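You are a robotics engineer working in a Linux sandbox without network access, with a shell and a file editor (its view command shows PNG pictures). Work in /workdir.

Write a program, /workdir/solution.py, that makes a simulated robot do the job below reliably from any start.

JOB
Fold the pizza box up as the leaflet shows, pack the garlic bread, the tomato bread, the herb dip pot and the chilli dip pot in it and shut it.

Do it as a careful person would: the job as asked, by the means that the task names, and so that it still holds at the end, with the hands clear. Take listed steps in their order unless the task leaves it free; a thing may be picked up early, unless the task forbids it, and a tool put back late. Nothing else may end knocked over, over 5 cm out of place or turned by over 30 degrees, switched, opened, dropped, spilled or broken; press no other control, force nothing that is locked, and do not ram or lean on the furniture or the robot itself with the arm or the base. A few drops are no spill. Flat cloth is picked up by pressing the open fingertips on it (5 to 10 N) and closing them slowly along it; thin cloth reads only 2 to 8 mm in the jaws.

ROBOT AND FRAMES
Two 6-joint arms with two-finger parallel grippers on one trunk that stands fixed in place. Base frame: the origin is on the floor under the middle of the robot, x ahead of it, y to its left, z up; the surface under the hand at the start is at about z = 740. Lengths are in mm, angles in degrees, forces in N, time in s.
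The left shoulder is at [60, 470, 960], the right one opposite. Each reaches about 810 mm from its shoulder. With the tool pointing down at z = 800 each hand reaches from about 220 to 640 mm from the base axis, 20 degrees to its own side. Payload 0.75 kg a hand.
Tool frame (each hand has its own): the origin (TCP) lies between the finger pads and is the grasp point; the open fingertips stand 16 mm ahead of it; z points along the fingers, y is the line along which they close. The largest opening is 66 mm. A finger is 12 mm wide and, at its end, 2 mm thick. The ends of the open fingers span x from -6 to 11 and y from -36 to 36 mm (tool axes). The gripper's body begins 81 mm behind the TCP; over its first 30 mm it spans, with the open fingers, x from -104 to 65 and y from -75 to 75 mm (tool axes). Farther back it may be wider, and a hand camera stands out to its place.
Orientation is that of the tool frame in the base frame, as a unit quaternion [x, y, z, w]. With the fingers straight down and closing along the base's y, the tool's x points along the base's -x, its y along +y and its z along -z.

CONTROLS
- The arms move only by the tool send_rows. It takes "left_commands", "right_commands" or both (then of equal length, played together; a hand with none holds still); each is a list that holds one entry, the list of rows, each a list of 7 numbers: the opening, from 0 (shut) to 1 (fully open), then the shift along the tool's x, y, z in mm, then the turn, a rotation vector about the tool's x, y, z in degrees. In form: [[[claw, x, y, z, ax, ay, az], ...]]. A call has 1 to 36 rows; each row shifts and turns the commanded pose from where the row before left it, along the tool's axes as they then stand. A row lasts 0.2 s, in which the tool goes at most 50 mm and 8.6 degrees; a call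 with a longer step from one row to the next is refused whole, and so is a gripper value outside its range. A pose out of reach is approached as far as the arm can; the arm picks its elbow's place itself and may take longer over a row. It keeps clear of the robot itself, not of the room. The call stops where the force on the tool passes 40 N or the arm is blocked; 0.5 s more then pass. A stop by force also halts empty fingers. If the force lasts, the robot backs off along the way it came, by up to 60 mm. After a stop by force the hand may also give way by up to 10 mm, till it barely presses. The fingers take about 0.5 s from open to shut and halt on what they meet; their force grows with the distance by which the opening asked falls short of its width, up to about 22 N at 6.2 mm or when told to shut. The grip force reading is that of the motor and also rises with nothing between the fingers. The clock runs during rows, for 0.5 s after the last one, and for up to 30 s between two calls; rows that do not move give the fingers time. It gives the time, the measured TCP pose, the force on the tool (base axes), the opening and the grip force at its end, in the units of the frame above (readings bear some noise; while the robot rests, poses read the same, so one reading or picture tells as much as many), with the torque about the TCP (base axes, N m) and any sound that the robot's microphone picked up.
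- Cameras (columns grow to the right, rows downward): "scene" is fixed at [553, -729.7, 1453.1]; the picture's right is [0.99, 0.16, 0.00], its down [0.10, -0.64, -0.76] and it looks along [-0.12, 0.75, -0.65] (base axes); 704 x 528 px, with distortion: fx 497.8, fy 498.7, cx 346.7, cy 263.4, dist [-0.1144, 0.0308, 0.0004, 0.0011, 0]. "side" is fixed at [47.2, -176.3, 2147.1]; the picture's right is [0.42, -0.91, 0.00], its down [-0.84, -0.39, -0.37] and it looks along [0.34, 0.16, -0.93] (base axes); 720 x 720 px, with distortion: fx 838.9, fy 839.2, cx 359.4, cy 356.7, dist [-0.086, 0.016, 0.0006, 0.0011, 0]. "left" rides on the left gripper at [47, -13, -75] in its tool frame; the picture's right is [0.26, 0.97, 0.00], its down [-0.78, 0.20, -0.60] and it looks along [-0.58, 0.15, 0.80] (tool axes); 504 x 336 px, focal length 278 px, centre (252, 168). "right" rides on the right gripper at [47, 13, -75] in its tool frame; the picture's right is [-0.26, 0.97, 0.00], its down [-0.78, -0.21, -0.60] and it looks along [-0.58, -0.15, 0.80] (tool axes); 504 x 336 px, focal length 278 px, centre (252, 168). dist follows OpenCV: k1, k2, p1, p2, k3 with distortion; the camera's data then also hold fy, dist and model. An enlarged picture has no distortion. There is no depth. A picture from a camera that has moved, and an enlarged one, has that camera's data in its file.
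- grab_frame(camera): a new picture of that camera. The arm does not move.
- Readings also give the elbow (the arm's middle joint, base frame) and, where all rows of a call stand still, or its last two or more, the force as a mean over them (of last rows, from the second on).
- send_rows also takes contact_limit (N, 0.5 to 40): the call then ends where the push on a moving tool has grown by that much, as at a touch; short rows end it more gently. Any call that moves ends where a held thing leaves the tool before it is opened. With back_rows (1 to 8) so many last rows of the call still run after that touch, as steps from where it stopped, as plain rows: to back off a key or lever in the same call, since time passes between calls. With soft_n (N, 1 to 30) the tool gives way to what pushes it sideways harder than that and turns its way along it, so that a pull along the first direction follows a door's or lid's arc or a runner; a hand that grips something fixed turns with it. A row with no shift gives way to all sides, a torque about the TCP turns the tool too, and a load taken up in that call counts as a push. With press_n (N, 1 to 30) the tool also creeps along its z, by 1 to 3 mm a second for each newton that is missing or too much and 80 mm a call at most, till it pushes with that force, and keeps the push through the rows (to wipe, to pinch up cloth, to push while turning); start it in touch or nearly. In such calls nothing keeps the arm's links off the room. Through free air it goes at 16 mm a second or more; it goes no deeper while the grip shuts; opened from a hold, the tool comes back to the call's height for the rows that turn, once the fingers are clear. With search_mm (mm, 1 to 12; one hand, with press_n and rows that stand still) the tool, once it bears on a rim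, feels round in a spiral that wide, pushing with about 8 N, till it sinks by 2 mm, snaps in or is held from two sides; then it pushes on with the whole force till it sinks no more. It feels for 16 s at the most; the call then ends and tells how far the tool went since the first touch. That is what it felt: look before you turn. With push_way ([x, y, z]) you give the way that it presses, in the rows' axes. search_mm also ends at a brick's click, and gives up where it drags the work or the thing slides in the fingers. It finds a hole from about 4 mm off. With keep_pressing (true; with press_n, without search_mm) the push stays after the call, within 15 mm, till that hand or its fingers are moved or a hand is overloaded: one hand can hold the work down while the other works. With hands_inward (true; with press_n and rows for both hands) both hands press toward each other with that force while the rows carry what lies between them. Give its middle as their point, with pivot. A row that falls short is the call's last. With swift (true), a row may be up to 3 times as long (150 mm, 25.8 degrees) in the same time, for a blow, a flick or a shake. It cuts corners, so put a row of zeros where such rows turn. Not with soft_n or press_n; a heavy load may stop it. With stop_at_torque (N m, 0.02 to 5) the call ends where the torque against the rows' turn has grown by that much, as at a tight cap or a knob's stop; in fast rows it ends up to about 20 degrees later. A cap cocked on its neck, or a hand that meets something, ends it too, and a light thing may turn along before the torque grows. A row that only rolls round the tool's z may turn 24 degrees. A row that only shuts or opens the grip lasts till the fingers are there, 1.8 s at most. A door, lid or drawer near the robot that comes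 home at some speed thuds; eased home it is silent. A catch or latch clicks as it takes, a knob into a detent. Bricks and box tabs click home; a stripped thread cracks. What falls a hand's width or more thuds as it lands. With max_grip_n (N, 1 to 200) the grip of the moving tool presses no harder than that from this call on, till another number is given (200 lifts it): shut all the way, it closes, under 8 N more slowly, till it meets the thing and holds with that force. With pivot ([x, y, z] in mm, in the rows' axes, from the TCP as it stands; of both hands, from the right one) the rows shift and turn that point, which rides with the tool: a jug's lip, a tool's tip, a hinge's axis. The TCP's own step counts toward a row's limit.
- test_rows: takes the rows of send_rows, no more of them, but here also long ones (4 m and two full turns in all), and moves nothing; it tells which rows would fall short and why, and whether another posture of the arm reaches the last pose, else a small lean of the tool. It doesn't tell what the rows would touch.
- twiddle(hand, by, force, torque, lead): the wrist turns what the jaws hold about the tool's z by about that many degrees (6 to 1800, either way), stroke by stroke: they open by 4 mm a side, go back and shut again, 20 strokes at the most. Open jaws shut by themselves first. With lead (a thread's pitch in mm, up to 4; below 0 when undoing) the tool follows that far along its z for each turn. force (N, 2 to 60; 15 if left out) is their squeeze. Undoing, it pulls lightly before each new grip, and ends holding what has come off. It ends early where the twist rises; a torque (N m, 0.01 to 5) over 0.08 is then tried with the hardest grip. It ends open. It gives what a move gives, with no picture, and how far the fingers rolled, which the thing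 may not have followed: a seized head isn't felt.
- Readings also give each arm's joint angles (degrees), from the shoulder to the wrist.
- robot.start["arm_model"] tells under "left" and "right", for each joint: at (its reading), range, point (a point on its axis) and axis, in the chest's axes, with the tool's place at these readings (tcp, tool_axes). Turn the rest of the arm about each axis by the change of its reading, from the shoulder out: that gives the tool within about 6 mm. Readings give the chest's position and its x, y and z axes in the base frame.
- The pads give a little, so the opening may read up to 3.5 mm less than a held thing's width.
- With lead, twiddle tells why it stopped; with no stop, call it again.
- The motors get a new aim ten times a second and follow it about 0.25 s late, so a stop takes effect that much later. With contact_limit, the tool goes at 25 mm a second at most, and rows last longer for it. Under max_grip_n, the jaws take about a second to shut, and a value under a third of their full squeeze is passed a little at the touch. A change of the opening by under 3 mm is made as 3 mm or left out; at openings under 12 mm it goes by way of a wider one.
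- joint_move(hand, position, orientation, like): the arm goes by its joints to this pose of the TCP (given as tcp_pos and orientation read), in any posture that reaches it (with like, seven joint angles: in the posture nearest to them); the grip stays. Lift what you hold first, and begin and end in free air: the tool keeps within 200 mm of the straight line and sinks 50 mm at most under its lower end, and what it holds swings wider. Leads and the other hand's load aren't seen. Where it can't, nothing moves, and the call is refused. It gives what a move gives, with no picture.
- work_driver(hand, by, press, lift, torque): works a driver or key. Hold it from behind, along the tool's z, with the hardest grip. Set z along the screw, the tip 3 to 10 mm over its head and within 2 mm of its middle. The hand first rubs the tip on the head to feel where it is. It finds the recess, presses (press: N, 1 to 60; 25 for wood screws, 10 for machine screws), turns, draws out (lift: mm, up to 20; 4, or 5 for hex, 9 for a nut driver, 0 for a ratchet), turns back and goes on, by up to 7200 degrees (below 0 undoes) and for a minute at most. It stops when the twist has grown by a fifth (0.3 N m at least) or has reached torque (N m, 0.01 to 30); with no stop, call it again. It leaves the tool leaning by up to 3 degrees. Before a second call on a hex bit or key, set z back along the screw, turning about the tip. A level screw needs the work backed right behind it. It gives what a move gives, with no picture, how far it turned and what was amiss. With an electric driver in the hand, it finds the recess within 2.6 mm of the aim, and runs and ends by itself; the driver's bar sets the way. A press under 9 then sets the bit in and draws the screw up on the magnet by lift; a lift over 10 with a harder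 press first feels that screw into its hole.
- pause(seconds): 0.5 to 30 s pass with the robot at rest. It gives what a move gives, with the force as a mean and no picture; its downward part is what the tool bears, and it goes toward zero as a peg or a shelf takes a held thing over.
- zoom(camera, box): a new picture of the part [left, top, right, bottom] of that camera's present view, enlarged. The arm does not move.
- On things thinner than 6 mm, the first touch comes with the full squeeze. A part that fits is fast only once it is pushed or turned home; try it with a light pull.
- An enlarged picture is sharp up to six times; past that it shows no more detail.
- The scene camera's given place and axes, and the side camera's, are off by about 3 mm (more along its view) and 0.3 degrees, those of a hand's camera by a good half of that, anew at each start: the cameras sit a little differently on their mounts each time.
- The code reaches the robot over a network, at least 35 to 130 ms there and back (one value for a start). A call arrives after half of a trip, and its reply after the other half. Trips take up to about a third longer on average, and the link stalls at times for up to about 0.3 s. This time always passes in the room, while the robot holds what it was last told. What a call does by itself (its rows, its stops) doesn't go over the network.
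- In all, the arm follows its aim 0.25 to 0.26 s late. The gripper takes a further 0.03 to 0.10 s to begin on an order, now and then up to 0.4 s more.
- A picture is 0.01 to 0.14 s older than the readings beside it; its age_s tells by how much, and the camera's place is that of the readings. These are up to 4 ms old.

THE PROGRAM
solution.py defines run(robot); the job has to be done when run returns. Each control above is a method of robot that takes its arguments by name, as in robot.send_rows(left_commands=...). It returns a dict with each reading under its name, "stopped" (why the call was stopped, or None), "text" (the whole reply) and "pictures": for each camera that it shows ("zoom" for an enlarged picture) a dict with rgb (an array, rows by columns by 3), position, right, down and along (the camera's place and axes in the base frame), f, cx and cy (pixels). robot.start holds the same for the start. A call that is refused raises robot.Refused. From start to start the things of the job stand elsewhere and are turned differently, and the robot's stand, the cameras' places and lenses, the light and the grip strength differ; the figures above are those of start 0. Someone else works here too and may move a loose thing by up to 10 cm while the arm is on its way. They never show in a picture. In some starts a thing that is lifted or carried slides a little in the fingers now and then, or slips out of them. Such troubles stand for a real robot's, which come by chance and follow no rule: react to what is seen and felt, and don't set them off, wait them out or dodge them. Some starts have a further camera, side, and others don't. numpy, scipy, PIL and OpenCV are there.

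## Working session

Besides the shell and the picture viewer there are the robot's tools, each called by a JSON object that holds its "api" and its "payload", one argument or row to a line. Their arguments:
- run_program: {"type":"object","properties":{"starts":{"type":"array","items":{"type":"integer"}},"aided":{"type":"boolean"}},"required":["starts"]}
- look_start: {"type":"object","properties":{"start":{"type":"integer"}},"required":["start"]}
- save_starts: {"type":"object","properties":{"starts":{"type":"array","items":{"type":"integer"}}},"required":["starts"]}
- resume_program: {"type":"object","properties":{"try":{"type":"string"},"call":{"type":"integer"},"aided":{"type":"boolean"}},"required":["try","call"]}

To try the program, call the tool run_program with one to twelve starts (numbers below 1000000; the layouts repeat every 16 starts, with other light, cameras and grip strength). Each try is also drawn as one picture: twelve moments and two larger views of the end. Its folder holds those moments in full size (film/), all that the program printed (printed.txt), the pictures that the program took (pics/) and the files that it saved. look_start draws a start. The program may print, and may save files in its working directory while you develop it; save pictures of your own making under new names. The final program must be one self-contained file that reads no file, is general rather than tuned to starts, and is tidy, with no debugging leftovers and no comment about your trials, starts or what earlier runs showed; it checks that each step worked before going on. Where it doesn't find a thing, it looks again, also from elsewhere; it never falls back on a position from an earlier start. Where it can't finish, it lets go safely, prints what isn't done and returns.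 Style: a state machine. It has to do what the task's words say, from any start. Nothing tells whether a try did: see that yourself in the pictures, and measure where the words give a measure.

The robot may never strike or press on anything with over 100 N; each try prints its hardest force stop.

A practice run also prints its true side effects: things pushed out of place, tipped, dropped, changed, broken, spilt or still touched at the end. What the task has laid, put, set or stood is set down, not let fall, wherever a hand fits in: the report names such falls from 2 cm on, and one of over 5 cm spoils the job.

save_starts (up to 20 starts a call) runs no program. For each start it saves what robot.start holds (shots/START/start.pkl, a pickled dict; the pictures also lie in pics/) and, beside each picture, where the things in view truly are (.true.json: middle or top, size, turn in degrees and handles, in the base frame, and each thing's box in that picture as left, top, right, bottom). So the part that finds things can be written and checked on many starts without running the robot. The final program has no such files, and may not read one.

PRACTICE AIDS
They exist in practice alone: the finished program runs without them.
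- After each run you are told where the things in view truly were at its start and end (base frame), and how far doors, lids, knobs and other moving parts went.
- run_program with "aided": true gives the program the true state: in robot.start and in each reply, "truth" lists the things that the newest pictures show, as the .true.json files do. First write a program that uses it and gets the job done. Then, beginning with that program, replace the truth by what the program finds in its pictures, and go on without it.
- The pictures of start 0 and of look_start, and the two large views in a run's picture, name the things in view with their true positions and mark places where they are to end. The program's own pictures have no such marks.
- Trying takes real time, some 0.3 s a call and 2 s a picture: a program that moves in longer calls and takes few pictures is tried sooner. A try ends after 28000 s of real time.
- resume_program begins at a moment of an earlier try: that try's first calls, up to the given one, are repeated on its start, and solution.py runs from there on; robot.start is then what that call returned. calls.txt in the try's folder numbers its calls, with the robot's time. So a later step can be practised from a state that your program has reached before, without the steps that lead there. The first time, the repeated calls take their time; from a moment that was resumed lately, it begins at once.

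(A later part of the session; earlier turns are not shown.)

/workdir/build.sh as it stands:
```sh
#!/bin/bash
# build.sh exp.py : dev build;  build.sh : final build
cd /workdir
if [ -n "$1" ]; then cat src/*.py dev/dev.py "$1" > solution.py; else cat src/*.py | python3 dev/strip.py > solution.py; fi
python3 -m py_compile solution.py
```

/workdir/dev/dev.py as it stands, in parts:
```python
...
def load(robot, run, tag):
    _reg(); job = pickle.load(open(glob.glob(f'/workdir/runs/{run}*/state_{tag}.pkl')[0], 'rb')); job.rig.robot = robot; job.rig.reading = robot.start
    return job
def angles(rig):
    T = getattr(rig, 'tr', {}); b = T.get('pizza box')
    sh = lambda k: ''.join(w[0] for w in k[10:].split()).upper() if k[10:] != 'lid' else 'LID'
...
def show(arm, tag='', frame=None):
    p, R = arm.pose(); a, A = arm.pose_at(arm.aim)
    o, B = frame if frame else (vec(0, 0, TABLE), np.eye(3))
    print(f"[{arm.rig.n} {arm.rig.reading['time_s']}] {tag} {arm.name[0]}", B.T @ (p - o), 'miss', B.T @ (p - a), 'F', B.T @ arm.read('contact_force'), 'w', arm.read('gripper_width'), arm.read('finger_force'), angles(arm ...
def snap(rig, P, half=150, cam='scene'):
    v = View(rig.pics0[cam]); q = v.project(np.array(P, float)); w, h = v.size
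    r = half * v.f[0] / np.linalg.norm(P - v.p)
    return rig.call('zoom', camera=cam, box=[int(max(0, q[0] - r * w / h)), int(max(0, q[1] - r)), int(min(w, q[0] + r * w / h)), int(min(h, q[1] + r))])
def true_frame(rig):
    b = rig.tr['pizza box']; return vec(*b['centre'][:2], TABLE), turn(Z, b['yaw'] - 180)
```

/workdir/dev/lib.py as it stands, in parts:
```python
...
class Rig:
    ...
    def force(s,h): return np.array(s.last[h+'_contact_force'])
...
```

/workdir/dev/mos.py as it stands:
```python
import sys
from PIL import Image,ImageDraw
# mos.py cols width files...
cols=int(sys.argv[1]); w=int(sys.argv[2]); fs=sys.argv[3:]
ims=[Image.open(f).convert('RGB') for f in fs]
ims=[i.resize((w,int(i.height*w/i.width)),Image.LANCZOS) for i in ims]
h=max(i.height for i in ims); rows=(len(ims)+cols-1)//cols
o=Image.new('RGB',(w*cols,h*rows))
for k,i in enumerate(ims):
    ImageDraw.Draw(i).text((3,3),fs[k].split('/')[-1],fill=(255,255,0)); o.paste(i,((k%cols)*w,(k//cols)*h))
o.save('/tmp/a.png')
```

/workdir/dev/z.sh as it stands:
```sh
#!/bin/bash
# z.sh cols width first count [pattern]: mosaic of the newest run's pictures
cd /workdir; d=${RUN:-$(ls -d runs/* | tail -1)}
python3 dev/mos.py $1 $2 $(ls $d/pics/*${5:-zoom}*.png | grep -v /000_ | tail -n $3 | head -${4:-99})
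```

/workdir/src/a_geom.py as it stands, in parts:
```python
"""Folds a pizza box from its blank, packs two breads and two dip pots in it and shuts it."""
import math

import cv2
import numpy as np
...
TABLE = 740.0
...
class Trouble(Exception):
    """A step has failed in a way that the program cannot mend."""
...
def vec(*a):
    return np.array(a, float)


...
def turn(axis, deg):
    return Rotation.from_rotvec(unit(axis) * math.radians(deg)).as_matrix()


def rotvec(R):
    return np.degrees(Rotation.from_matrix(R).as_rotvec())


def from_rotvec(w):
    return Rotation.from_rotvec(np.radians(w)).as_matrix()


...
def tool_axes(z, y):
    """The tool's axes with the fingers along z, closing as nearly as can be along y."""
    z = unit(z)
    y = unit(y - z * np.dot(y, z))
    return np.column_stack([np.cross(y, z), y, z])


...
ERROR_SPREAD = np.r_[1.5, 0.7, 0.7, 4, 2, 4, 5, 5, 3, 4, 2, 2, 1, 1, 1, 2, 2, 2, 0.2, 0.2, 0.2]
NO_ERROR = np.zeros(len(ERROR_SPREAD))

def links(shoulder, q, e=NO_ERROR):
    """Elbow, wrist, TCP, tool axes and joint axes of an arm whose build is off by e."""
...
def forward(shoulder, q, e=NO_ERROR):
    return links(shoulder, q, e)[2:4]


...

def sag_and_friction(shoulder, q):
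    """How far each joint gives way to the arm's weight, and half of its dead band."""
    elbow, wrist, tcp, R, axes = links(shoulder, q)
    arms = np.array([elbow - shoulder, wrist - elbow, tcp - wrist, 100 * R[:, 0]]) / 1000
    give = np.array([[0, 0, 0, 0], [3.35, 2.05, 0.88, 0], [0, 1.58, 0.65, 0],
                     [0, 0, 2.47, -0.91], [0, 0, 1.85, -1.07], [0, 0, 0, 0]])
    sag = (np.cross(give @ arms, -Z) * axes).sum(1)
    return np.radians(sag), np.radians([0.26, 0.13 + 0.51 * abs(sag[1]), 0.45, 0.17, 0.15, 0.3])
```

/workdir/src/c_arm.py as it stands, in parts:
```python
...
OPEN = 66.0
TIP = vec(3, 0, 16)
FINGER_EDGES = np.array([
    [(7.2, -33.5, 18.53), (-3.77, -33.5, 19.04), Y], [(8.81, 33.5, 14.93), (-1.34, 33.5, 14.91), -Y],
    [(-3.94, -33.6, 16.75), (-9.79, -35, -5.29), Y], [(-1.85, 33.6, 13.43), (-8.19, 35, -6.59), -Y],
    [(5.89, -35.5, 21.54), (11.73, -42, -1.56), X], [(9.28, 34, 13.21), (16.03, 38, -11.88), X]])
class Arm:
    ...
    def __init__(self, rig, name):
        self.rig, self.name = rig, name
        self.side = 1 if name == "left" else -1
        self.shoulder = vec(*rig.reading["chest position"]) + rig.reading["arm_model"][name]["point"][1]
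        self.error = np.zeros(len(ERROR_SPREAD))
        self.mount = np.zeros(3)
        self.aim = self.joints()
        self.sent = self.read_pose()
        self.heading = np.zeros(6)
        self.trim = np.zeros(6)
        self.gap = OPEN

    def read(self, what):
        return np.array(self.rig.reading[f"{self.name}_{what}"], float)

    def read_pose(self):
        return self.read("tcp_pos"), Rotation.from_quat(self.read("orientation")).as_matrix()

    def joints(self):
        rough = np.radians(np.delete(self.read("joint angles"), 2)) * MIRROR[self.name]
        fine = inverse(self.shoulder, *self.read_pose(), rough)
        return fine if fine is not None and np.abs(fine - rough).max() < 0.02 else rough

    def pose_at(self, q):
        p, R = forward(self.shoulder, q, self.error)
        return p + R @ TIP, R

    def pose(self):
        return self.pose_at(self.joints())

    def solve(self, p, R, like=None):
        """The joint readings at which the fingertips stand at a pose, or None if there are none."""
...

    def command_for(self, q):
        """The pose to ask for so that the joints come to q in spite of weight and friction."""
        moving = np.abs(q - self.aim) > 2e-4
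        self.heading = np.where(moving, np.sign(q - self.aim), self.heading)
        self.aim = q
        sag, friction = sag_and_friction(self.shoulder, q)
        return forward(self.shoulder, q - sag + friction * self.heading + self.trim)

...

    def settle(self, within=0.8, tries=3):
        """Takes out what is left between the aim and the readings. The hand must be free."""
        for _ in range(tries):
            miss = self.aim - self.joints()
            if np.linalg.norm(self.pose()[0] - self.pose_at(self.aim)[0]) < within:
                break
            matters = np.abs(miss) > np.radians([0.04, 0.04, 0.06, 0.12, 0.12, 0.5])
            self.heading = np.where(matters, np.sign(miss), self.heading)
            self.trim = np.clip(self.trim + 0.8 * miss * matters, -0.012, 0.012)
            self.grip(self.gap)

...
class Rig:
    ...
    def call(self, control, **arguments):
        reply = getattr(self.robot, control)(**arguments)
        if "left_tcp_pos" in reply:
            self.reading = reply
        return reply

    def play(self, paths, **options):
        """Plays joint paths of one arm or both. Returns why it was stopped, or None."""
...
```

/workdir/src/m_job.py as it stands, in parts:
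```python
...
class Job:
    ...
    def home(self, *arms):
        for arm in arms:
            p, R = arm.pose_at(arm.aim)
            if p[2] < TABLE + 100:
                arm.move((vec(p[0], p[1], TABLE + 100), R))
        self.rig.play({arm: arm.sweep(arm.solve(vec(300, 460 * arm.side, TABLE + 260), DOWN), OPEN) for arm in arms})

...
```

{"api": "resume_program", "payload": {
  "try": "009_start0",
  "call": 42
}}

```text
start 0: the program ran to its end; ended at 132 s after 59 calls; force stops 3, the hardest at 52 N; side effects: none; picture: runs/010_start0/film.png
truly, at the start (base frame, mm): pizza box middle [421.0, 93.0, 741.0], turned 170.0 degrees; garlic bread middle [545.0, 350.0, 750.0], turned -57.0 degrees; pizza box inside top [421.0, 91.0, 743.0], turned 170.0 degrees; tomato bread middle [670.0, 433.0, 750.0], turned -63.0 degrees; herb dip pot middle [491.0, -306.0, 751.0], turned -114.0 degrees; chilli dip pot middle [623.0, -308.0, 751.0], turned -76.0 degrees; pizza box right front ear middle [328.0, 233.0, 741.0], turned to -0.0 degrees (shut 90.0, open 0.0); pizza box front wall middle [441.0, 212.0, 741.0], turned to -0.0 degrees (shut 90.0, open 0.0); pizza box wall top middle [446.0, 239.0, 741.0], turned to -0.0 degrees (shut 90.0, open 0.0); pizza box inner wall middle [450.0, 265.0, 741.0], turned to 0.0 degrees (shut 90.0, open 0.0); pizza box right side middle [307.0, 112.0, 741.0], turned to 0.0 degrees (shut 90.0, open 0.0); pizza box lid middle [382.0, -140.0, 741.0], turned to 0.0 degrees (shut 90.0, open 0.0); pizza box right lid wing middle [277.0, -126.0, 741.0], turned to 0.0 degrees (shut 90.0, open 0.0); pizza box back wall middle [401.0, -26.0, 741.0], turned to -0.0 degrees (shut 90.0, open 0.0); pizza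 box right back ear middle [287.0, -7.0, 741.0], turned to 0.0 degrees (shut 90.0, open 0.0); pizza box lid flap middle [364.0, -250.0, 741.0], turned to 0.0 degrees (shut 90.0, open 0.0)
truly, at the end (base frame, mm): pizza box middle [421.0, 92.0, 741.0], turned 170.0 degrees; garlic bread middle [545.0, 350.0, 750.0], turned -57.0 degrees; pizza box inside top [421.0, 91.0, 743.0], turned 170.0 degrees; tomato bread middle [670.0, 433.0, 750.0], turned -63.0 degrees; herb dip pot middle [491.0, -306.0, 751.0], turned -114.0 degrees; chilli dip pot middle [623.0, -308.0, 751.0], turned -76.0 degrees; pizza box inner wall middle [450.0, 265.0, 741.0], turned to 0.0 degrees (shut 90.0, open 0.0); pizza box wall top middle [446.0, 238.0, 741.0], turned to 0.0 degrees (shut 90.0, open 0.0); pizza box right front ear middle [328.0, 232.0, 741.0], turned to 0.0 degrees (shut 90.0, open 0.0); pizza box front wall middle [441.0, 211.0, 741.0], turned to 0.0 degrees (shut 90.0, open 0.0); pizza box left front ear middle [555.0, 194.0, 742.0], turned to 0.0 degrees (shut 90.0, open 0.0); pizza box right side middle [307.0, 112.0, 741.0], turned to -0.0 degrees (shut 90.0, open 0.0); pump barrel middle [405.0, -492.0, 794.0], turned -90.0 degrees; pump plunger middle [405.0, -438.0, 811.0], turned -90.0 degrees; pump barrel middle [405.0, -382.0, 794.0], turned -90.0 degrees; pump plunger middle [405.0, -548.0, 811.0], turned -90.0 degrees
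truly, parts that move: pizza box right front ear turns from 90 (shut) to 0 (open) degrees: -0 at the start, -0 to -0 on the way, 0 at the end; pizza box front wall turns from 90 (shut) to 0 (open) degrees: -0 at the start, -0 to -0 on the way, 0 at the end; pizza box wall top turns from 90 (shut) to 0 (open) degrees: -0 at the start, -0 to -0 on the way, 0 at the end; pizza box inner wall turns from 90 (shut) to 0 (open) degrees: 0 at the start, 0 to 0 on the way, 0 at the end; pizza box right side turns from 90 (shut) to 0 (open) degrees: 0 at the start, 0 to 0 on the way, -0 at the end; pizza box lid turns from 90 (shut) to 0 (open) degrees: 0 at the start, 0 to 0 on the way, 0 at the end; pizza box right lid wing turns from 90 (shut) to 0 (open) degrees: 0 at the start, 0 to 0 on the way, 0 at the end; pizza box back wall turns from 90 (shut) to 0 (open) degrees: -0 at the start, -0 to -0 on the way, -0 at the end
.03]
right_gripper_width: 66.1
right_finger_force: 0.0
right_joint angles: [-0.9, -22.6, 0.0, 120.8, 4.2, 80.6, -3.9]
right_elbow: [-0.1, -468.9, 1260.0]
left joints allow a turn about the tool's z of: [200.0, -150.0]
chest position: [-0.1, -0.1, 960.0]
chest axes: [[1.0, 0.0, 0.0], [0.0, 1.0, 0.0], [0.0, 0.0, 1.0]]
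stops so far: 3, the hardest at 52 N
stopped in row 7 (left hand): the force on the tool passed its limit at 52 N (the readings are from after the stop); the commanded pose is now the measured one
time_s: 129.5
left_tcp_pos: [397.6, 326.4, 773.0]
left_orientation: [-0.01, 1.0, 0.005, 0.003]
left_contact_force: [4.1, -0.7, -3.2]
left_wrist_torque: [-0.03, -0.03, 0.0]
left_gripper_width: 0.0
left_finger_force: 0.2
left_joint angles: [23.4, 24.7, 0.0, 116.8, -1.1, 38.5, 25.4]
left_elbow: [224.9, 399.0, 1208.0]
right_tcp_pos: [301.2, -459.5, 1018.0]
right_orientation: [-0.02, 0.999, 0.035, 0.012]
right_contact_force: [0.4, -0.2, 0.5]
right_wrist_torque: [0.03, -0.01, 0.01]
right_gripper_width: 66.1
right_finger_force: 0.0
right_joint angles: [-0.9, -22.6, 0.0, 120.8, 4.2, 80.6, -3.9]
right_elbow: [-0.1, -468.9, 1260.0]
left joints allow a turn about the tool's z of: [200.0, -150.0]
chest position: [-0.1, -0.1, 960.0]
chest axes: [[1.0, 0.0, 0.0], [0.0, 1.0, 0.0], [0.0, 0.0, 1.0]]
stops so far: 3, the hardest at 52 N
  STOP 131.6 stopped in row 5 (left hand): the force on the tool changed by as much as was asked; the commanded pose now lies on the row's line, as far along as th
time_s: 131.6
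left_tcp_pos: [400.3, 325.3, 756.0]
left_orientation: [-0.01, 1.0, 0.002, 0.01]
left_contact_force: [1.5, -1.0, 0.6]
left_wrist_torque: [0.0, -0.04, 0.04]
left_gripper_width: 0.0
left_finger_force: 0.1
left_joint angles: [23.4, 27.4, 0.0, 116.8, -1.1, 34.9, 25.4]
left_elbow: [235.0, 393.8, 1199.1]
right_tcp_pos: [301.2, -459.5, 1018.0]
right_orientation: [-0.02, 0.999, 0.035, 0.012]
right_contact_force: [-0.1, -0.6, 0.0]
right_wrist_torque: [0.03, 0.03, -0.03]
right_gripper_width: 66.1
right_finger_force: 0.0
right_joint angles: [-0.9, -22.6, 0.0, 120.8, 4.2, 80.6, -3.9]
right_elbow: [-0.1, -468.9, 1260.0]
left joints allow a turn about the tool's z of: [200.0, -150.0]
chest position: [-0.1, -0.1, 960.0]
chest axes: [[1.0, 0.0, 0.0], [0.0, 1.0, 0.0], [0.0, 0.0, 1.0]]
stops so far: 3, the hardest at 52 N
stopped in row 5 (left hand): the force on the tool changed by as much as was asked; the commanded pose now lies on the row's line, as far along as the tool got
```

```bash
cd /workdir; head -34 runs/010_start0/printed.txt | cut -c1-160; cat > dev/fitk.py <<'E'
import sys,pickle; sys.path.insert(0,'/workdir')
exec(open('/workdir/src/a_geom.py').read())
np.set_printoptions(precision=2,suppress=True,linewidth=160)
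log=pickle.load(open(sys.argv[1],'rb'))
D=[];T=[]
for n,sh,qc,q,F,M,aim in log:
    el,wr,tcp,R,ax=links(sh,q); pts=np.array([sh,sh,el,wr,wr,wr])
    J=np.r_[np.cross(ax,(tcp-pts)/1000).T,ax.T]
    tau=J.T@np.r_[F,M]; sag,fr=sag_and_friction(sh,q)
    D.append(np.degrees(q-qc-sag)); T.append(tau)
D=np.array(D);T=np.array(T)
for j in range(6):
    A=np.c_[D[:,j],np.ones(len(D))]; c,res,*_=np.linalg.lstsq(A,T[:,j],rcond=None)
    print(j,'Nm/deg',c,'rms',np.std(T[:,j]-A@c),'range',D[:,j].min(),D[:,j].max())
for d,t in list(zip(D,T))[:18]: print(d,t)
E
python3 dev/fitk.py runs/010_start0/log.pkl
```

```text
[53 74.4] z742 l [399.5 331.4   2.5] miss [-0.5  1.4  0.5] F [ 0.4 -0.2  2.1] w 0.0 17.5 box ([421.0, 93.0, 741.0], 170.0, 0) 
[54 75.4] z739 l [400.2 331.3  -0.9] miss [0.2 1.3 0.1] F [1.3 0.4 2.5] w 0.0 16.9 box ([421.0, 93.0, 741.0], 170.0, 0) 
[55 76.3] z736 l [400.1 331.4  -1.9] miss [0.1 1.4 2.1] F [ 0.2  1.  10.3] w 0.0 17.3 box ([421.0, 93.0, 741.0], 170.0, 0) 
[56 77.3] z733 l [400.1 331.4  -1.9] miss [0.1 1.4 5.1] F [-4.   3.4 15.5] w 0.0 17.6 box ([421.0, 93.0, 741.0], 170.0, 0) 
[57 78.3] z730 l [400.2 331.5  -2. ] miss [0.2 1.5 8. ] F [-7.4  4.2 21.9] w 0.0 17.1 box ([421.0, 93.0, 741.0], 170.0, 0) 
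[58 79.3] z727 l [400.4 331.5  -2.2] miss [ 0.4  1.5 10.8] F [-17.1   7.8  32. ] w 0.0 17.2 box ([421.0, 93.0, 741.0], 170.0, 0) 
[59 80.3] z730 l [400.2 331.4  -1.9] miss [0.2 1.4 8.1] F [-4.3  2.  14.2] w 0.0 16.5 box ([421.0, 93.0, 741.0], 170.0, 0) 
[60 81.4] z734 l [400.  331.3  -1.8] miss [0.  1.3 4.2] F [-0.3  0.9  2.9] w 0.0 17.5 box ([421.0, 93.0, 741.0], 170.0, 0) 
[61 82.6] z738 l [399.  331.6  -1.8] miss [-1.   1.6  0.2] F [ 2.8 -0.8 -2.8] w 0.0 17.3 box ([421.0, 93.0, 741.0], 170.0, 0) 
[62 83.8] z742 l [399.5 331.    1.7] miss [-0.5  1.  -0.3] F [ 4.  -1.7 -3.2] w 0.0 17.9 box ([421.0, 93.0, 741.0], 170.0, 0) 
[74 97.5] z742 l [331.5 328.8   3.4] miss [ 1.5 -1.2  1.4] F [-2.6  0.6  2.7] w 0.0 17.6 box ([421.0, 93.0, 741.0], 170.0, 0) 
[75 98.5] z739 l [331.4 328.7   0.7] miss [ 1.4 -1.3  1.7] F [-1.8  1.7  4. ] w 0.0 17.0 box ([421.0, 93.0, 741.0], 170.0, 0) 
[76 99.5] z736 l [331.7 328.7   0.5] miss [ 1.7 -1.3  4.5] F [-8.5  6.3 18.2] w 0.0 17.1 box ([421.0, 93.0, 741.0], 170.0, 0) 
[77 100.5] z733 l [331.8 328.7   0.4] miss [ 1.8 -1.3  7.4] F [-12.6   9.9  31.7] w 0.0 17.7 box ([421.0, 93.0, 741.0], 170.0, 0) 
  STOP 101.7 stopped in row 2 (left hand): the force on the tool passed its limit at 41 N (the readings are from after the stop); the commanded pose is now the 
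[79 102.5] z730 l [329.8 327.9   1.1] miss [0.5 0.1 0. ] F [ 1.   0.  -0.4] w 0.0 0.1 box ([421.0, 93.0, 741.0], 170.0, 0) 
[91 117.4] z742 l [449.7 299.1   2. ] miss [-0.3 -0.9  0. ] F [-1.7  2.3  2.7] w 0.0 0.1 box ([421.0, 93.0, 741.0], 170.0, 0) 
[92 118.4] z739 l [450.9 298.7   1.6] miss [ 0.9 -1.3  2.6] F [-4.9  2.5  7.4] w 0.6 1.6 box ([421.0, 93.0, 741.0], 170.0, 0) 
[93 119.4] z736 l [451.4 298.6   1.5] miss [ 1.4 -1.4  5.5] F [-13.3   6.2  16.9] w 1.1 2.2 box ([421.0, 93.0, 741.0], 170.0, 0) 
[94 120.4] z733 l [452.  298.4   1.3] miss [ 2.  -1.6  8.3] F [-19.8   8.5  26.4] w 2.2 4.9 box ([421.0, 93.0, 741.0], 170.0, 0) 
  STOP 121.5 stopped in row 2 (left hand): the force on the tool passed its limit at 46 N (the readings are from after the stop); the commanded pose is now the 
[96 122.3] z730 l [451.1 298.5   1.9] miss [-0.9  0.3  0. ] F [-0.6  1.   0.7] w 1.7 0.0 box ([421.0, 93.0, 741.0], 170.0, 0) 
  STOP 128.3 stopped in row 7 (left hand): the force on the tool passed its limit at 52 N (the readings are from after the stop); the commanded pose is now the 
time_s: 128.3
left_tcp_pos: [399.2, 325.6, 756.0]
left_orientation: [-0.011, 1.0, 0.003, 0.006]
left_contact_force: [1.1, -0.3, 1.4]
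left_wrist_torque: [0.0, 0.05, -0.06]
left_gripper_width: 0.0
left_finger_force: 0.1
left_joint angles: [23.4, 27.4, 0.0, 116.7, -1.1, 35.4, 25.5]
left_elbow: [235.1, 394.1, 1199.0]
right_tcp_pos: [301.2, -459.6, 1018.0]
right_orientation: [-0.02, 0.999, 0.035, 0.012]
0 Nm/deg [0.43 0.03] rms 0.26427768746399893 range -0.9133035826102454 0.4723329095353215
1 Nm/deg [ 2.21 -0.1 ] rms 1.2187015244077042 range -2.39028579266605 0.6298600175291512
2 Nm/deg [ 2.34 -0.08] rms 0.9046757390734183 range -0.5191517997162424 1.036754526860555
3 Nm/deg [0.06 0.02] rms 0.17106430715030324 range -1.6457770206705378 1.1787626177848765
4 Nm/deg [1.06 0.15] rms 0.8143226547665819 range -0.8859653473422915 1.7610085864862117
5 Nm/deg [0.04 0.01] rms 0.04105883296188517 range -1.3637217235539112 1.6614033583081347
[ 0.47  0.44 -0.52 -0.11  0.36 -0.17] [-0.01 -0.06 -1.8   0.01 -1.03 -0.01]
[ 0.45 -0.86  0.44 -0.61  0.16  0.9 ] [-0.08  0.2   1.59 -0.04  0.88  0.05]
[ 0.21  0.35 -0.31  0.24  0.09  0.16] [-0.03 -0.01 -1.64  0.17 -0.94  0.09]
[-0.33  0.36  0.75  0.38 -0.38 -0.55] [-0.22  1.1   0.68 -0.04  0.01 -0.02]
[ 0.31 -0.74  0.73 -0.48 -0.4   0.56] [ 0.17  0.49  1.83 -0.01  0.95  0.02]
[-0.43  0.37 -0.33  0.77 -0.1  -0.8 ] [-0.1   0.14 -1.26 -0.08 -0.78 -0.03]
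[-0.07  0.23 -0.37  0.1   0.44 -0.16] [ 0.09 -0.24 -1.98 -0.03 -1.03 -0.04]
[-0.1  -0.91  0.84 -0.4  -0.4   0.54] [-0.29  0.26  1.53 -0.12  0.87  0.02]
[ 0.34 -0.8  -0.29  0.07  0.24  0.53] [-0.07 -0.81 -0.52  0.05 -0.04  0.06]
[ 0.37 -0.77 -0.22  0.07 -0.12  0.43] [ 0.26 -1.08 -0.86  0.18 -0.16  0.06]
[ 0.38 -1.1  -0.18  0.08  0.17  0.43] [ 0.35 -3.54 -1.53  0.12  0.22  0.02]
[ 0.38 -1.57 -0.17  0.08  0.63  0.43] [ 0.58 -4.42 -0.27  0.15  1.22  0.  ]
[ 0.4  -2.03 -0.16  0.08  1.08  0.45] [ 0.35 -5.94  0.26  0.11  2.03  0.02]
[ 0.39 -2.39  0.57  0.18  1.76  0.36] [ 0.15 -7.71  2.9   0.06  3.92  0.06]
[ 0.36 -0.68 -0.32  0.18  1.03  0.33] [-0.01 -4.09 -0.25  0.09  1.08  0.08]
[ 0.36 -0.04 -0.4   0.09  0.57  0.4 ] [ 0.19 -0.95 -0.25  0.14  0.11  0.07]
[ 0.29  0.53 -0.3   0.19  0.05  0.26] [ 0.06  0.36 -0.87  0.11 -0.66  0.07]
[ 0.23  0.53 -0.13  0.24 -0.48  0.15] [-0.07  0.22 -1.43  0.05 -0.95  0.07]
```

```bash
cd /workdir; python3 - <<'E'
s=open('src/a_geom.py').read()
s=s.replace('''def sag_and_friction(''','''def give_way(shoulder, q, force):
    """How far each joint's aim has to lie beyond it for the fingertips to push with a force."""
    elbow, wrist, tcp, R, axes = links(shoulder, q)
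    levers = (tcp + 16 * R[:, 2] - np.array([shoulder, shoulder, elbow, wrist, wrist, wrist])) / 1000
    return np.radians((np.cross(levers, force) * axes).sum(1) / STIFFNESS)


def sag_and_friction(''')
s=s.replace('''NO_ERROR = ''','''STIFFNESS = vec(2.0, 4.6, 4.0, 1.65, 2.2, 0.5)
NO_ERROR = ''')
open('src/a_geom.py','w').write(s)
s=open('src/c_arm.py').read()
a=s.index('    def command_for'); b=s.index('    def settle')
s=s[:a]+'''    def command_for(self, q, push=NO_PUSH):
        """The pose to ask for so that the joints come to q in spite of weight and friction."""
        lead = q + give_way(self.shoulder, q, push)
        self.heading = np.where(np.abs(lead - self.lead) > 2e-4, np.sign(lead - self.lead), self.heading)
        self.aim, self.lead, self.push = q, lead, push
        sag, friction = sag_and_friction(self.shoulder, q)
        return forward(self.shoulder, lead - sag + friction * self.heading + self.trim)

    def rows_to(self, q, gap, push):
        p, R = self.command_for(q, push)
        p0, R0 = self.sent
        w = rotvec(R0.T @ R)
        n = int(max(np.linalg.norm(p - p0) / 49, np.linalg.norm(w) / 8.5)) + 1
        self.sent, self.gap = (p, R), gap
        return [[float(np.clip(gap / OPEN, 0, 1)), *((R0 @ from_rotvec(w * i / n)).T @ (p - p0) / n).tolist(),
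                 *(w / n).tolist()] for i in range(n)]

    def line(self, way, step=25, swing=6):
        """Joint readings, openings and pushes along straight lines through a list of stations."""
        q, gap, push, out = self.aim, self.gap, self.push, []
        p0, R0 = self.pose_at(q)
        for station in way:
            p, R, end_gap, end_push = (old if new is None else new for old, new in zip((p0, R0, gap, push), station))
            w = rotvec(R0.T @ R)
            n = int(max(np.linalg.norm(p - p0) / (station.step or step), np.linalg.norm(w) / swing,
                        np.linalg.norm(end_push - push) / 8, station.rows - 1)) + 1
            for t in np.arange(1, n + 1) / n:
                q = self.solve(p0 + t * (p - p0), R0 @ from_rotvec(t * w), q)
                if q is None:
                    raise Trouble(f"the {self.name} arm cannot reach {np.round(p)}")
                out.append((q, gap + t * (end_gap - gap), push + t * (end_push - push)))
            p0, R0, gap, push = p, R, end_gap, end_push
        return out

    def sweep(self, q, gap=None):
        """The same along a straight line in the joints."""
        poses = [self.pose_at(self.aim + t * (q - self.aim)) for t in np.linspace(0, 1, 9)]
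        length = sum(max(np.linalg.norm(b[0] - a[0]) / 36, np.linalg.norm(rotvec(a[1].T @ b[1])) / 7)
                     for a, b in zip(poses, poses[1:]))
        n = int(length) + 2
        return [(self.aim + t * (q - self.aim), self.gap if gap is None else gap, NO_PUSH)
                for t in np.arange(1, n + 1) / n]

    def move(self, *way, step=25, swing=6, **options):
        return self.rig.play({self: self.line(way, step, swing)}, **options)

    def shift(self, d, gap=None, **options):
        return self.move(At(self.pose_at(self.aim)[0] + d, gap=gap, push=NO_PUSH), **options)

    def grip(self, gap, rows=1, **options):
        return self.rig.play({self: [(self.aim, gap, self.push)] * rows}, **options)

    def swing_to(self, p, R, gap=None):
        q = self.solve(p, R)
        if q is None:
            raise Trouble(f"the {self.name} arm cannot reach {np.round(p)}")
        self.trim = np.zeros(6)
        return self.rig.play({self: self.sweep(q, gap)})

'''+s[b:]
s=s.replace('''        self.aim = self.joints()
        self.sent = self.read_pose()''','''        self.aim = self.lead = self.joints()
        self.push = NO_PUSH
        self.sent = self.read_pose()''')
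s=s.replace('''        self.aim = self.joints()
        self.heading, self.trim''','''        self.aim = self.lead = self.joints()
        self.heading, self.trim''')
s=s.replace('''TIP = vec(3, 0, 16)
''','''TIP = vec(3, 0, 16)
NO_PUSH = np.zeros(3)
At = namedtuple("At", "p R gap push step rows", defaults=(None, None, None, None, None, 1))
''')
open('src/c_arm.py','w').write(s)
s=open('src/m_job.py').read()
s=s.replace("arm.move((vec(p[0], p[1], TABLE + 100), R))","arm.move(At(vec(p[0], p[1], TABLE + 100), push=NO_PUSH))")
open('src/m_job.py','w').write(s)
s=open('src/a_geom.py').read()
s=s.replace("import math\n","import math\nfrom collections import namedtuple\n")
open('src/a_geom.py','w').write(s)
s=open('dev/dev.py').read()
s=s.replace("job.rig.reading = robot.start\n","job.rig.reading = robot.start\n    for a in job.rig.arms:\n        if not hasattr(a, 'lead'): a.lead, a.push = a.aim, NO_PUSH\n")
open('dev/dev.py','w').write(s)
E
cat > exp/e2.py <<'E'
def run(robot):
    job=load(robot,'009','cal'); rig=job.rig
    L=job.left; O,B=true_frame(rig); F=(O,B); U,V=B[:,0],B[:,1]
    R=turn(V,-2.6)@tool_axes(-Z,U)
    if L.solve(O+B@vec(-110,0,30),R) is None or abs(L.solve(O+B@vec(-110,0,30),R)[5])>2: R=R@turn(Z,180)
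    L.swing_to(O+B@vec(-110,0,60),R)
    L.move(At(O+B@vec(-110,0,8))); L.settle(); show(L,'settled',F)
    p0=O+B@vec(-110,0,1.5)
    L.move(At(p0,step=4),At(push=-15*Z)); show(L,'press',F)
    snap(rig,O+B@vec(-111,0,20),70)
    L.grip(50,rows=2,max_grip_n=10); show(L,'squeeze',F)
    snap(rig,O+B@vec(-111,0,20),70)
    w=float(L.read('gripper_width')); piv=p0+B@vec(w/2,0,1.5)
    for a in (10,20,30,40):
        Q=turn(V,a); L.move(At(piv+Q@(p0-piv),Q@R,40),swing=5); snap(rig,O+B@vec(-111,0,20),70); show(L,f'roll{a}',F); print(rotvec(L.pose()[1]@R.T)@B)
    L.grip(66,rows=2); L.shift(vec(0,0,70)); snap(rig,O+B@vec(-111,0,20),70); show(L,'off',F)
    for i in range(2):
        rig.call('pause',seconds=5); rig.call('grab_frame',camera='side'); show(L,'wait',F)
E
./build.sh exp/e2.py
```

```text
(no output)
```

{"api": "resume_program", "payload": {
  "try": "009_start0",
  "call": 42,
  "aided": true
}}

```text
start 0: the program ran to its end; ended at 96 s after 24 calls; force stops 0; side effects: none; picture: runs/011_start0/film.png
truly, at the start (base frame, mm): pizza box middle [421.0, 93.0, 741.0], turned 170.0 degrees; garlic bread middle [545.0, 350.0, 750.0], turned -57.0 degrees; pizza box inside top [421.0, 91.0, 743.0], turned 170.0 degrees; tomato bread middle [670.0, 433.0, 750.0], turned -63.0 degrees; herb dip pot middle [491.0, -306.0, 751.0], turned -114.0 degrees; chilli dip pot middle [623.0, -308.0, 751.0], turned -76.0 degrees; pizza box right front ear middle [328.0, 233.0, 741.0], turned to -0.0 degrees (shut 90.0, open 0.0); pizza box front wall middle [441.0, 212.0, 741.0], turned to -0.0 degrees (shut 90.0, open 0.0); pizza box wall top middle [446.0, 239.0, 741.0], turned to -0.0 degrees (shut 90.0, open 0.0); pizza box inner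 wall middle [450.0, 265.0, 741.0], turned to 0.0 degrees (shut 90.0, open 0.0); pizza box right side middle [307.0, 112.0, 741.0], turned to 0.0 degrees (shut 90.0, open 0.0); pizza box lid middle [382.0, -140.0, 741.0], turned to 0.0 degrees (shut 90.0, open 0.0); pizza box right lid wing middle [277.0, -126.0, 741.0], turned to 0.0 degrees (shut 90.0, open 0.0); pizza box back wall middle [401.0, -26.0, 741.0], turned to -0.0 degrees (shut 90.0, open 0.0); pizza box right back ear middle [287.0, -7.0, 741.0], turned to 0.0 degrees (shut 90.0, open 0.0); pizza box lid flap middle [364.0, -250.0, 741.0], turned to 0.0 degrees (shut 90.0, open 0.0)
truly, at the end (base frame, mm): pizza box middle [417.0, 95.0, 741.0], turned 170.0 degrees; garlic bread middle [545.0, 350.0, 750.0], turned -57.0 degrees; pizza box inside top [417.0, 93.0, 743.0], turned 170.0 degrees; tomato bread middle [670.0, 433.0, 750.0], turned -63.0 degrees; herb dip pot middle [491.0, -306.0, 751.0], turned -114.0 degrees; chilli dip pot middle [623.0, -308.0, 751.0], turned -76.0 degrees; pizza box right side middle [303.0, 114.0, 742.0], turned to 0.5 degrees (shut 90.0, open 0.0); pizza box right back ear middle [284.0, -5.0, 742.0], turned to 0.4 degrees (shut 90.0, open 0.0); pizza box right front ear middle [324.0, 234.0, 742.0], turned to 0.3 degrees (shut 90.0, open 0.0); pizza box back wall middle [397.0, -24.0, 741.0], turned to 0.0 degrees (shut 90.0, open 0.0); pizza box front wall middle [437.0, 214.0, 742.0], turned to 0.2 degrees (shut 90.0, open 0.0); pizza box wall top middle [442.0, 241.0, 742.0], turned to -0.0 degrees (shut 90.0, open 0.0); pizza box inner wall middle [446.0, 267.0, 742.0], turned to -0.0 degrees (shut 90.0, open 0.0); pizza box left side middle [532.0, 75.0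, 741.0], turned to 0.0 degrees (shut 90.0, open 0.0); pump barrel middle [405.0, -492.0, 794.0], turned -90.0 degrees; pump plunger middle [405.0, -438.0, 811.0], turned -90.0 degrees
truly, parts that move: pizza box right front ear turns from 90 (shut) to 0 (open) degrees: -0 at the start, -0 to 0.3 on the way, 0.3 at the end; pizza box front wall turns from 90 (shut) to 0 (open) degrees: -0 at the start, -0 to 0.2 on the way, 0.2 at the end; pizza box wall top turns from 90 (shut) to 0 (open) degrees: -0 at the start, -0 to -0 on the way, -0 at the end; pizza box inner wall turns from 90 (shut) to 0 (open) degrees: 0 at the start, 0 to 0 on the way, -0 at the end; pizza box right side turns from 90 (shut) to 0 (open) degrees: 0 at the start, 0 to 12.7 on the way, 0.5 at the end; pizza box lid turns from 90 (shut) to 0 (open) degrees: 0 at the start, 0 to 0 on the way, 0 at the end; pizza box right lid wing turns from 90 (shut) to 0 (open) degrees: 0 at the start, 0 to 0.1 on the way, 0.1 at the end; pizza box back wall turns from 90 (shut) to 0 (open) degrees: -0 at the start, -0 to 0.1 on the way, 0 at the end
[47 69.6] settled l [-109.7    0.7    8.6] miss [0.3 0.7 0.6] F [ 1.6 -1.3 -2.9] w 66.1 0.0 box ([421.0, 93.0, 741.0], 170.0, 0) 
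[48 71.0] press l [-111.2    2.4   -1.2] miss [-1.2  2.4 -2.7] F [ 2.2 -1.9 16.7] w 66.1 0.0 box ([421.0, 93.0, 741.0], 170.0, 0) 
[50 76.9] squeeze l [-109.2    3.    -1.1] miss [ 0.8  3.  -2.6] F [ 1.1 -0.6 13.9] w 58.5 8.7 box ([420.0, 93.0, 741.0], 170.0, 0) 
[53 78.4] roll10 l [-108.7    2.8    4.3] miss [ 1.1  2.8 -2.3] F [-3.1  1.8 12.6] w 58.0 10.1 box ([420.0, 93.0, 741.0], 170.0, 0) RS=12.7
[ 0.2 10.2  0.1]
[55 80.2] roll20 l [-106.6    4.3    7. ] miss [ 2.2  4.3 -4.6] F [-0.2  0.4  9.7] w 39.8 0.1 box ([414.0, 96.0, 741.0], 171.0, 0) 
[ 0.1 20.4  0.2]
[57 81.4] roll30 l [-105.1    4.2   10.5] miss [ 1.8  4.2 -5.8] F [-2.1  2.5  8.6] w 39.5 0.2 box ([414.0, 96.0, 741.0], 171.0, 0) 
[ 0.3 30.1  0.2]
[59 82.5] roll40 l [-103.8    4.6   13.9] miss [ 0.3  4.6 -6.7] F [-2.5  2.1  7.5] w 39.2 0.0 box ([413.0, 97.0, 741.0], 171.0, 0) 
[ 0.2 40.   0.4]
[62 85.0] off l [-102.3    1.    92.9] miss [1.9 1.  2.3] F [-0.6 -0.6 -2.5] w 66.1 0.0 box ([417.0, 95.0, 741.0], 170.0, 0) RS=0.5
[64 90.6] wait l [-101.4    1.    94.6] miss [2.7 1.  3.9] F [ 1.9 -0.8 -3.3] w 66.1 0.0 box ([417.0, 95.0, 741.0], 170.0, 0) RS=0.5
[66 96.2] wait l [-100.8    0.6   96. ] miss [3.3 0.6 5.3] F [ 1.  -2.  -2.4] w 66.1 0.0 box ([417.0, 95.0, 741.0], 170.0, 0) RS=0.5
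```

```bash
cd /workdir; dev/z.sh 2 640 7 4
```

```text
(no output)
```

View /tmp/a.png

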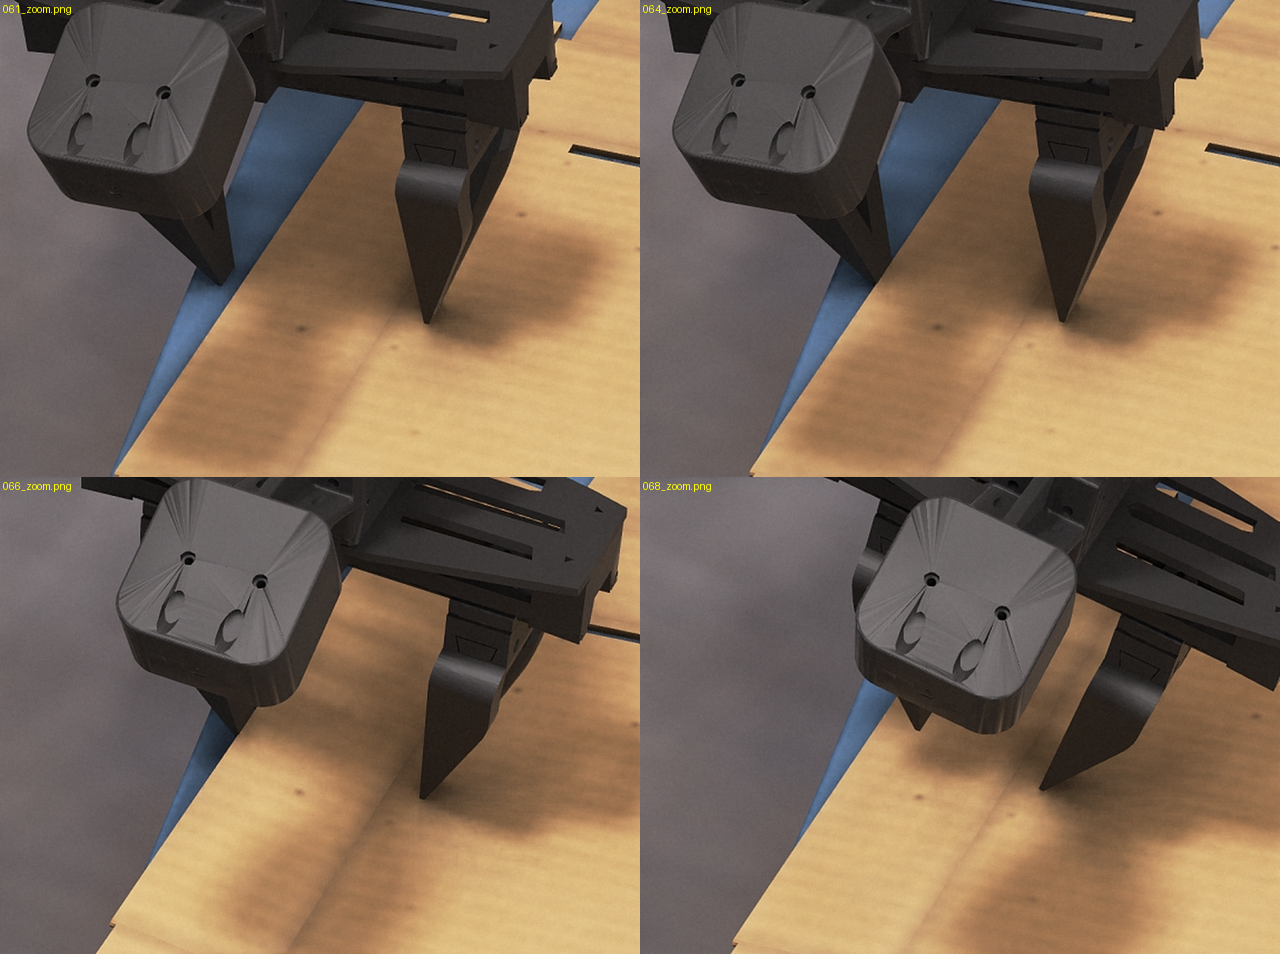

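```bash
cd /workdir; cat >> dev/dev.py <<'E'
def look(rig, P, half=70, cam='scene'):
    snap(rig, P, half, cam); return true_frame(rig)
def pick_roll(arm, p, R):
    qs = [(arm.solve(p, A), A) for A in (R, R @ turn(Z, 180))]
    return min([x for x in qs if x[0] is not None], key=lambda x: abs(x[0][5]))[1]
E
cat > exp/e2.py <<'E'
def run(robot):
    job=load(robot,'009','cal'); rig=job.rig
    L=job.left; O,B=true_frame(rig)
    for N,P,steps,sw in ((10,15,[45],8),(20,25,[45],8),(12,22,[5,10,13,16,19,22,25,30,35,40],3)):
        F=(O,B); U,V=B[:,0],B[:,1]
        R=pick_roll(L,O+B@vec(-110,0,30),turn(V,-2.6)@tool_axes(-Z,U))
        L.swing_to(O+B@vec(-108,0,30),R,66)
        L.move(At(O+B@vec(-108,0,6)))
        p0=O+B@vec(-108,0,0)
        L.move(At(p0,step=4),At(push=-P*Z)); show(L,'press',F)
        L.grip(45,rows=2,max_grip_n=N); show(L,'squeeze',F)
        w=float(L.read('gripper_width')); piv=p0+B@vec(w/2,0,1.5)
        for a in steps:
            L.move(*[At(piv+turn(V,b)@(p0-piv),turn(V,b)@R,40) for b in (np.arange(7.5,a+.1,7.5) if len(steps)==1 else [a])],swing=sw); look(rig,O+B@vec(-111,0,20)); show(L,f'roll{a}',F)
            if L.read('gripper_width')<42: break
        L.move(At(push=NO_PUSH)); L.grip(66,rows=2); L.shift(vec(0,0,70)); O,B=look(rig,O+B@vec(-111,0,20),130); show(L,'off',F)
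E
./build.sh exp/e2.py
```

```text
(no output)
```

{"api": "resume_program", "payload": {
  "try": "009_start0",
  "call": 42,
  "aided": true
}}

```text
start 0: the program ran to its end; ended at 114 s after 33 calls; force stops 0; side effects: none; picture: runs/012_start0/film.png
truly, at the start (base frame, mm): pizza box middle [421.0, 93.0, 741.0], turned 170.0 degrees; garlic bread middle [545.0, 350.0, 750.0], turned -57.0 degrees; pizza box inside top [421.0, 91.0, 743.0], turned 170.0 degrees; tomato bread middle [670.0, 433.0, 750.0], turned -63.0 degrees; herb dip pot middle [491.0, -306.0, 751.0], turned -114.0 degrees; chilli dip pot middle [623.0, -308.0, 751.0], turned -76.0 degrees; pizza box right front ear middle [328.0, 233.0, 741.0], turned to -0.0 degrees (shut 90.0, open 0.0); pizza box front wall middle [441.0, 212.0, 741.0], turned to -0.0 degrees (shut 90.0, open 0.0); pizza box wall top middle [446.0, 239.0, 741.0], turned to -0.0 degrees (shut 90.0, open 0.0); pizza box inner wall middle [450.0, 265.0, 741.0], turned to 0.0 degrees (shut 90.0, open 0.0); pizza box right side middle [307.0, 112.0, 741.0], turned to 0.0 degrees (shut 90.0, open 0.0); pizza box lid middle [382.0, -140.0, 741.0], turned to 0.0 degrees (shut 90.0, open 0.0); pizza box right lid wing middle [277.0, -126.0, 741.0], turned to 0.0 degrees (shut 90.0, open 0.0); pizza box back wall middle [401.0, -26.0, 741.0], turned to -0.0 degrees (shut 90.0, open 0.0); pizza box right back ear middle [287.0, -7.0, 741.0], turned to 0.0 degrees (shut 90.0, open 0.0); pizza box lid flap middle [364.0, -250.0, 741.0], turned to 0.0 degrees (shut 90.0, open 0.0)
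truly, at the end (base frame, mm): pizza box middle [435.0, 89.0, 741.0], turned 169.0 degrees; garlic bread middle [545.0, 350.0, 750.0], turned -57.0 degrees; pizza box inside top [434.0, 87.0, 743.0], turned 169.0 degrees; tomato bread middle [670.0, 433.0, 750.0], turned -63.0 degrees; herb dip pot middle [491.0, -306.0, 751.0], turned -114.0 degrees; chilli dip pot middle [623.0, -308.0, 751.0], turned -76.0 degrees; pizza box right side middle [325.0, 110.0, 755.0], turned to 34.2 degrees (shut 90.0, open 0.0); pizza box right back ear middle [303.0, -8.0, 755.0], turned to 0.0 degrees (shut 90.0, open 0.0); pizza box right front ear middle [348.0, 230.0, 755.0], turned to -0.1 degrees (shut 90.0, open 0.0); pizza box back wall middle [412.0, -30.0, 742.0], turned to 0.0 degrees (shut 90.0, open 0.0); pizza box front wall middle [457.0, 207.0, 742.0], turned to 0.1 degrees (shut 90.0, open 0.0); pizza box wall top middle [463.0, 234.0, 742.0], turned to -0.0 degrees (shut 90.0, open 0.0); pizza box inner wall middle [468.0, 261.0, 742.0], turned to -0.0 degrees (shut 90.0, open 0.0); pump barrel middle [405.0, -492.0, 794.0], turned -90.0 degrees; pizza box left side middle [548.0, 67.0, 742.0], turned to 0.3 degrees (shut 90.0, open 0.0); pump plunger middle [405.0, -438.0, 811.0], turned -90.0 degrees
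truly, parts that move: pizza box right front ear turns from 90 (shut) to 0 (open) degrees: -0 at the start, -0.1 to -0 on the way, -0.1 at the end; pizza box front wall turns from 90 (shut) to 0 (open) degrees: -0 at the start, -0 to 0.4 on the way, 0.1 at the end; pizza box wall top turns from 90 (shut) to 0 (open) degrees: -0 at the start, -0 to -0 on the way, -0 at the end; pizza box inner wall turns from 90 (shut) to 0 (open) degrees: 0 at the start, 0 to 0 on the way, -0 at the end; pizza box right side turns from 90 (shut) to 0 (open) degrees: 0 at the start, 0 to 69.6 on the way, 34.2 at the end; pizza box lid turns from 90 (shut) to 0 (open) degrees: 0 at the start, 0 to 0 on the way, 0 at the end; pizza box right lid wing turns from 90 (shut) to 0 (open) degrees: 0 at the start, 0 to 0 on the way, 0 at the end; pizza box back wall turns from 90 (shut) to 0 (open) degrees: -0 at the start, -0 to 0.3 on the way, 0 at the end
[45 68.1] press l [-110.5   -0.4   -1.3] miss [-2.5 -0.4 -1.3] F [-0.3 -0.9 18.5] w 66.1 0.0 box ([421.0, 93.0, 741.0], 170.0, 0) 
[46 73.9] squeeze l [-108.8   -0.2   -1.3] miss [-0.8 -0.2 -1.3] F [ 0.7  1.2 17.2] w 59.1 8.4 box ([420.0, 93.0, 741.0], 170.0, 0) 
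[48 75.7] roll45 l [-100.5    0.7   16.4] miss [-0.1  0.7 -5. ] F [-3.4  0.  11.4] w 41.7 0.0 box ([420.0, 94.0, 741.0], 170.0, 0) RS=18.5
[52 79.6] off l [-100.8    1.7   94.5] miss [-0.3  1.7  3.1] F [-0.1  0.2 -2.8] w 66.1 0.0 box ([421.0, 94.0, 741.0], 170.0, 0) RS=18.5
[55 84.5] press l [-109.8    0.9   -1.4] miss [-1.8  0.9 -1.4] F [ 1.2 -1.3 26.7] w 66.1 0.1 box ([421.0, 94.0, 741.0], 170.0, 0) RS=18.5
[56 90.3] squeeze l [-108.8    1.4   -1.2] miss [-0.8  1.4 -1.2] F [ 1.3 -1.5 26.7] w 52.6 16.9 box ([418.0, 94.0, 741.0], 170.0, 0) RS=19.2
[58 92.6] roll45 l [-103.6    0.9   16.1] miss [-2.2  0.9 -3. ] F [-4.7  3.3 22.7] w 41.4 6.6 box ([420.0, 94.0, 741.0], 170.0, 0) RS=69.6
  STOP 94.3 stopped in row 4 (left hand): the held thing left the tool; the commanded pose is now the measured one
[63 97.5] off l [-99.9   0.1  92.5] miss [ 1.3 -0.4  0.6] F [ 0.2  0.2 -3.5] w 65.8 0.0 box ([428.0, 91.0, 741.0], 170.0, 0) RS=34.6
[66 102.1] press l [-109.5    2.1   -1. ] miss [-1.5  2.1 -1. ] F [ 4.  -1.5 21.5] w 65.8 0.0 box ([428.0, 91.0, 741.0], 170.0, 0) RS=34.6
[67 107.9] squeeze l [-106.6    2.9   -0.9] miss [ 1.4  2.9 -0.9] F [ 3.8  0.5 19. ] w 49.0 8.3 box ([423.0, 93.0, 741.0], 170.0, 0) RS=35.0
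[69 108.9] roll5 l [-103.9    3.     1. ] miss [ 4.2  3.  -1.1] F [ 0.   3.4 20.1] w 43.1 7.0 box ([423.0, 93.0, 741.0], 170.0, 0) RS=49.4
[71 109.9] roll10 l [-103.1    2.7    2.8] miss [ 4.8  2.7 -1.5] F [-0.7  2.5 19.5] w 41.4 3.4 box ([423.0, 93.0, 741.0], 170.0, 0) RS=56.6
[75 114.2] off l [-105.     0.9   73.4] miss [ 2.8  0.9 -0.9] F [-0.7  0.4 -2.7] w 66.1 0.0 box ([435.0, 89.0, 741.0], 169.0, 0) RS=34.2
```

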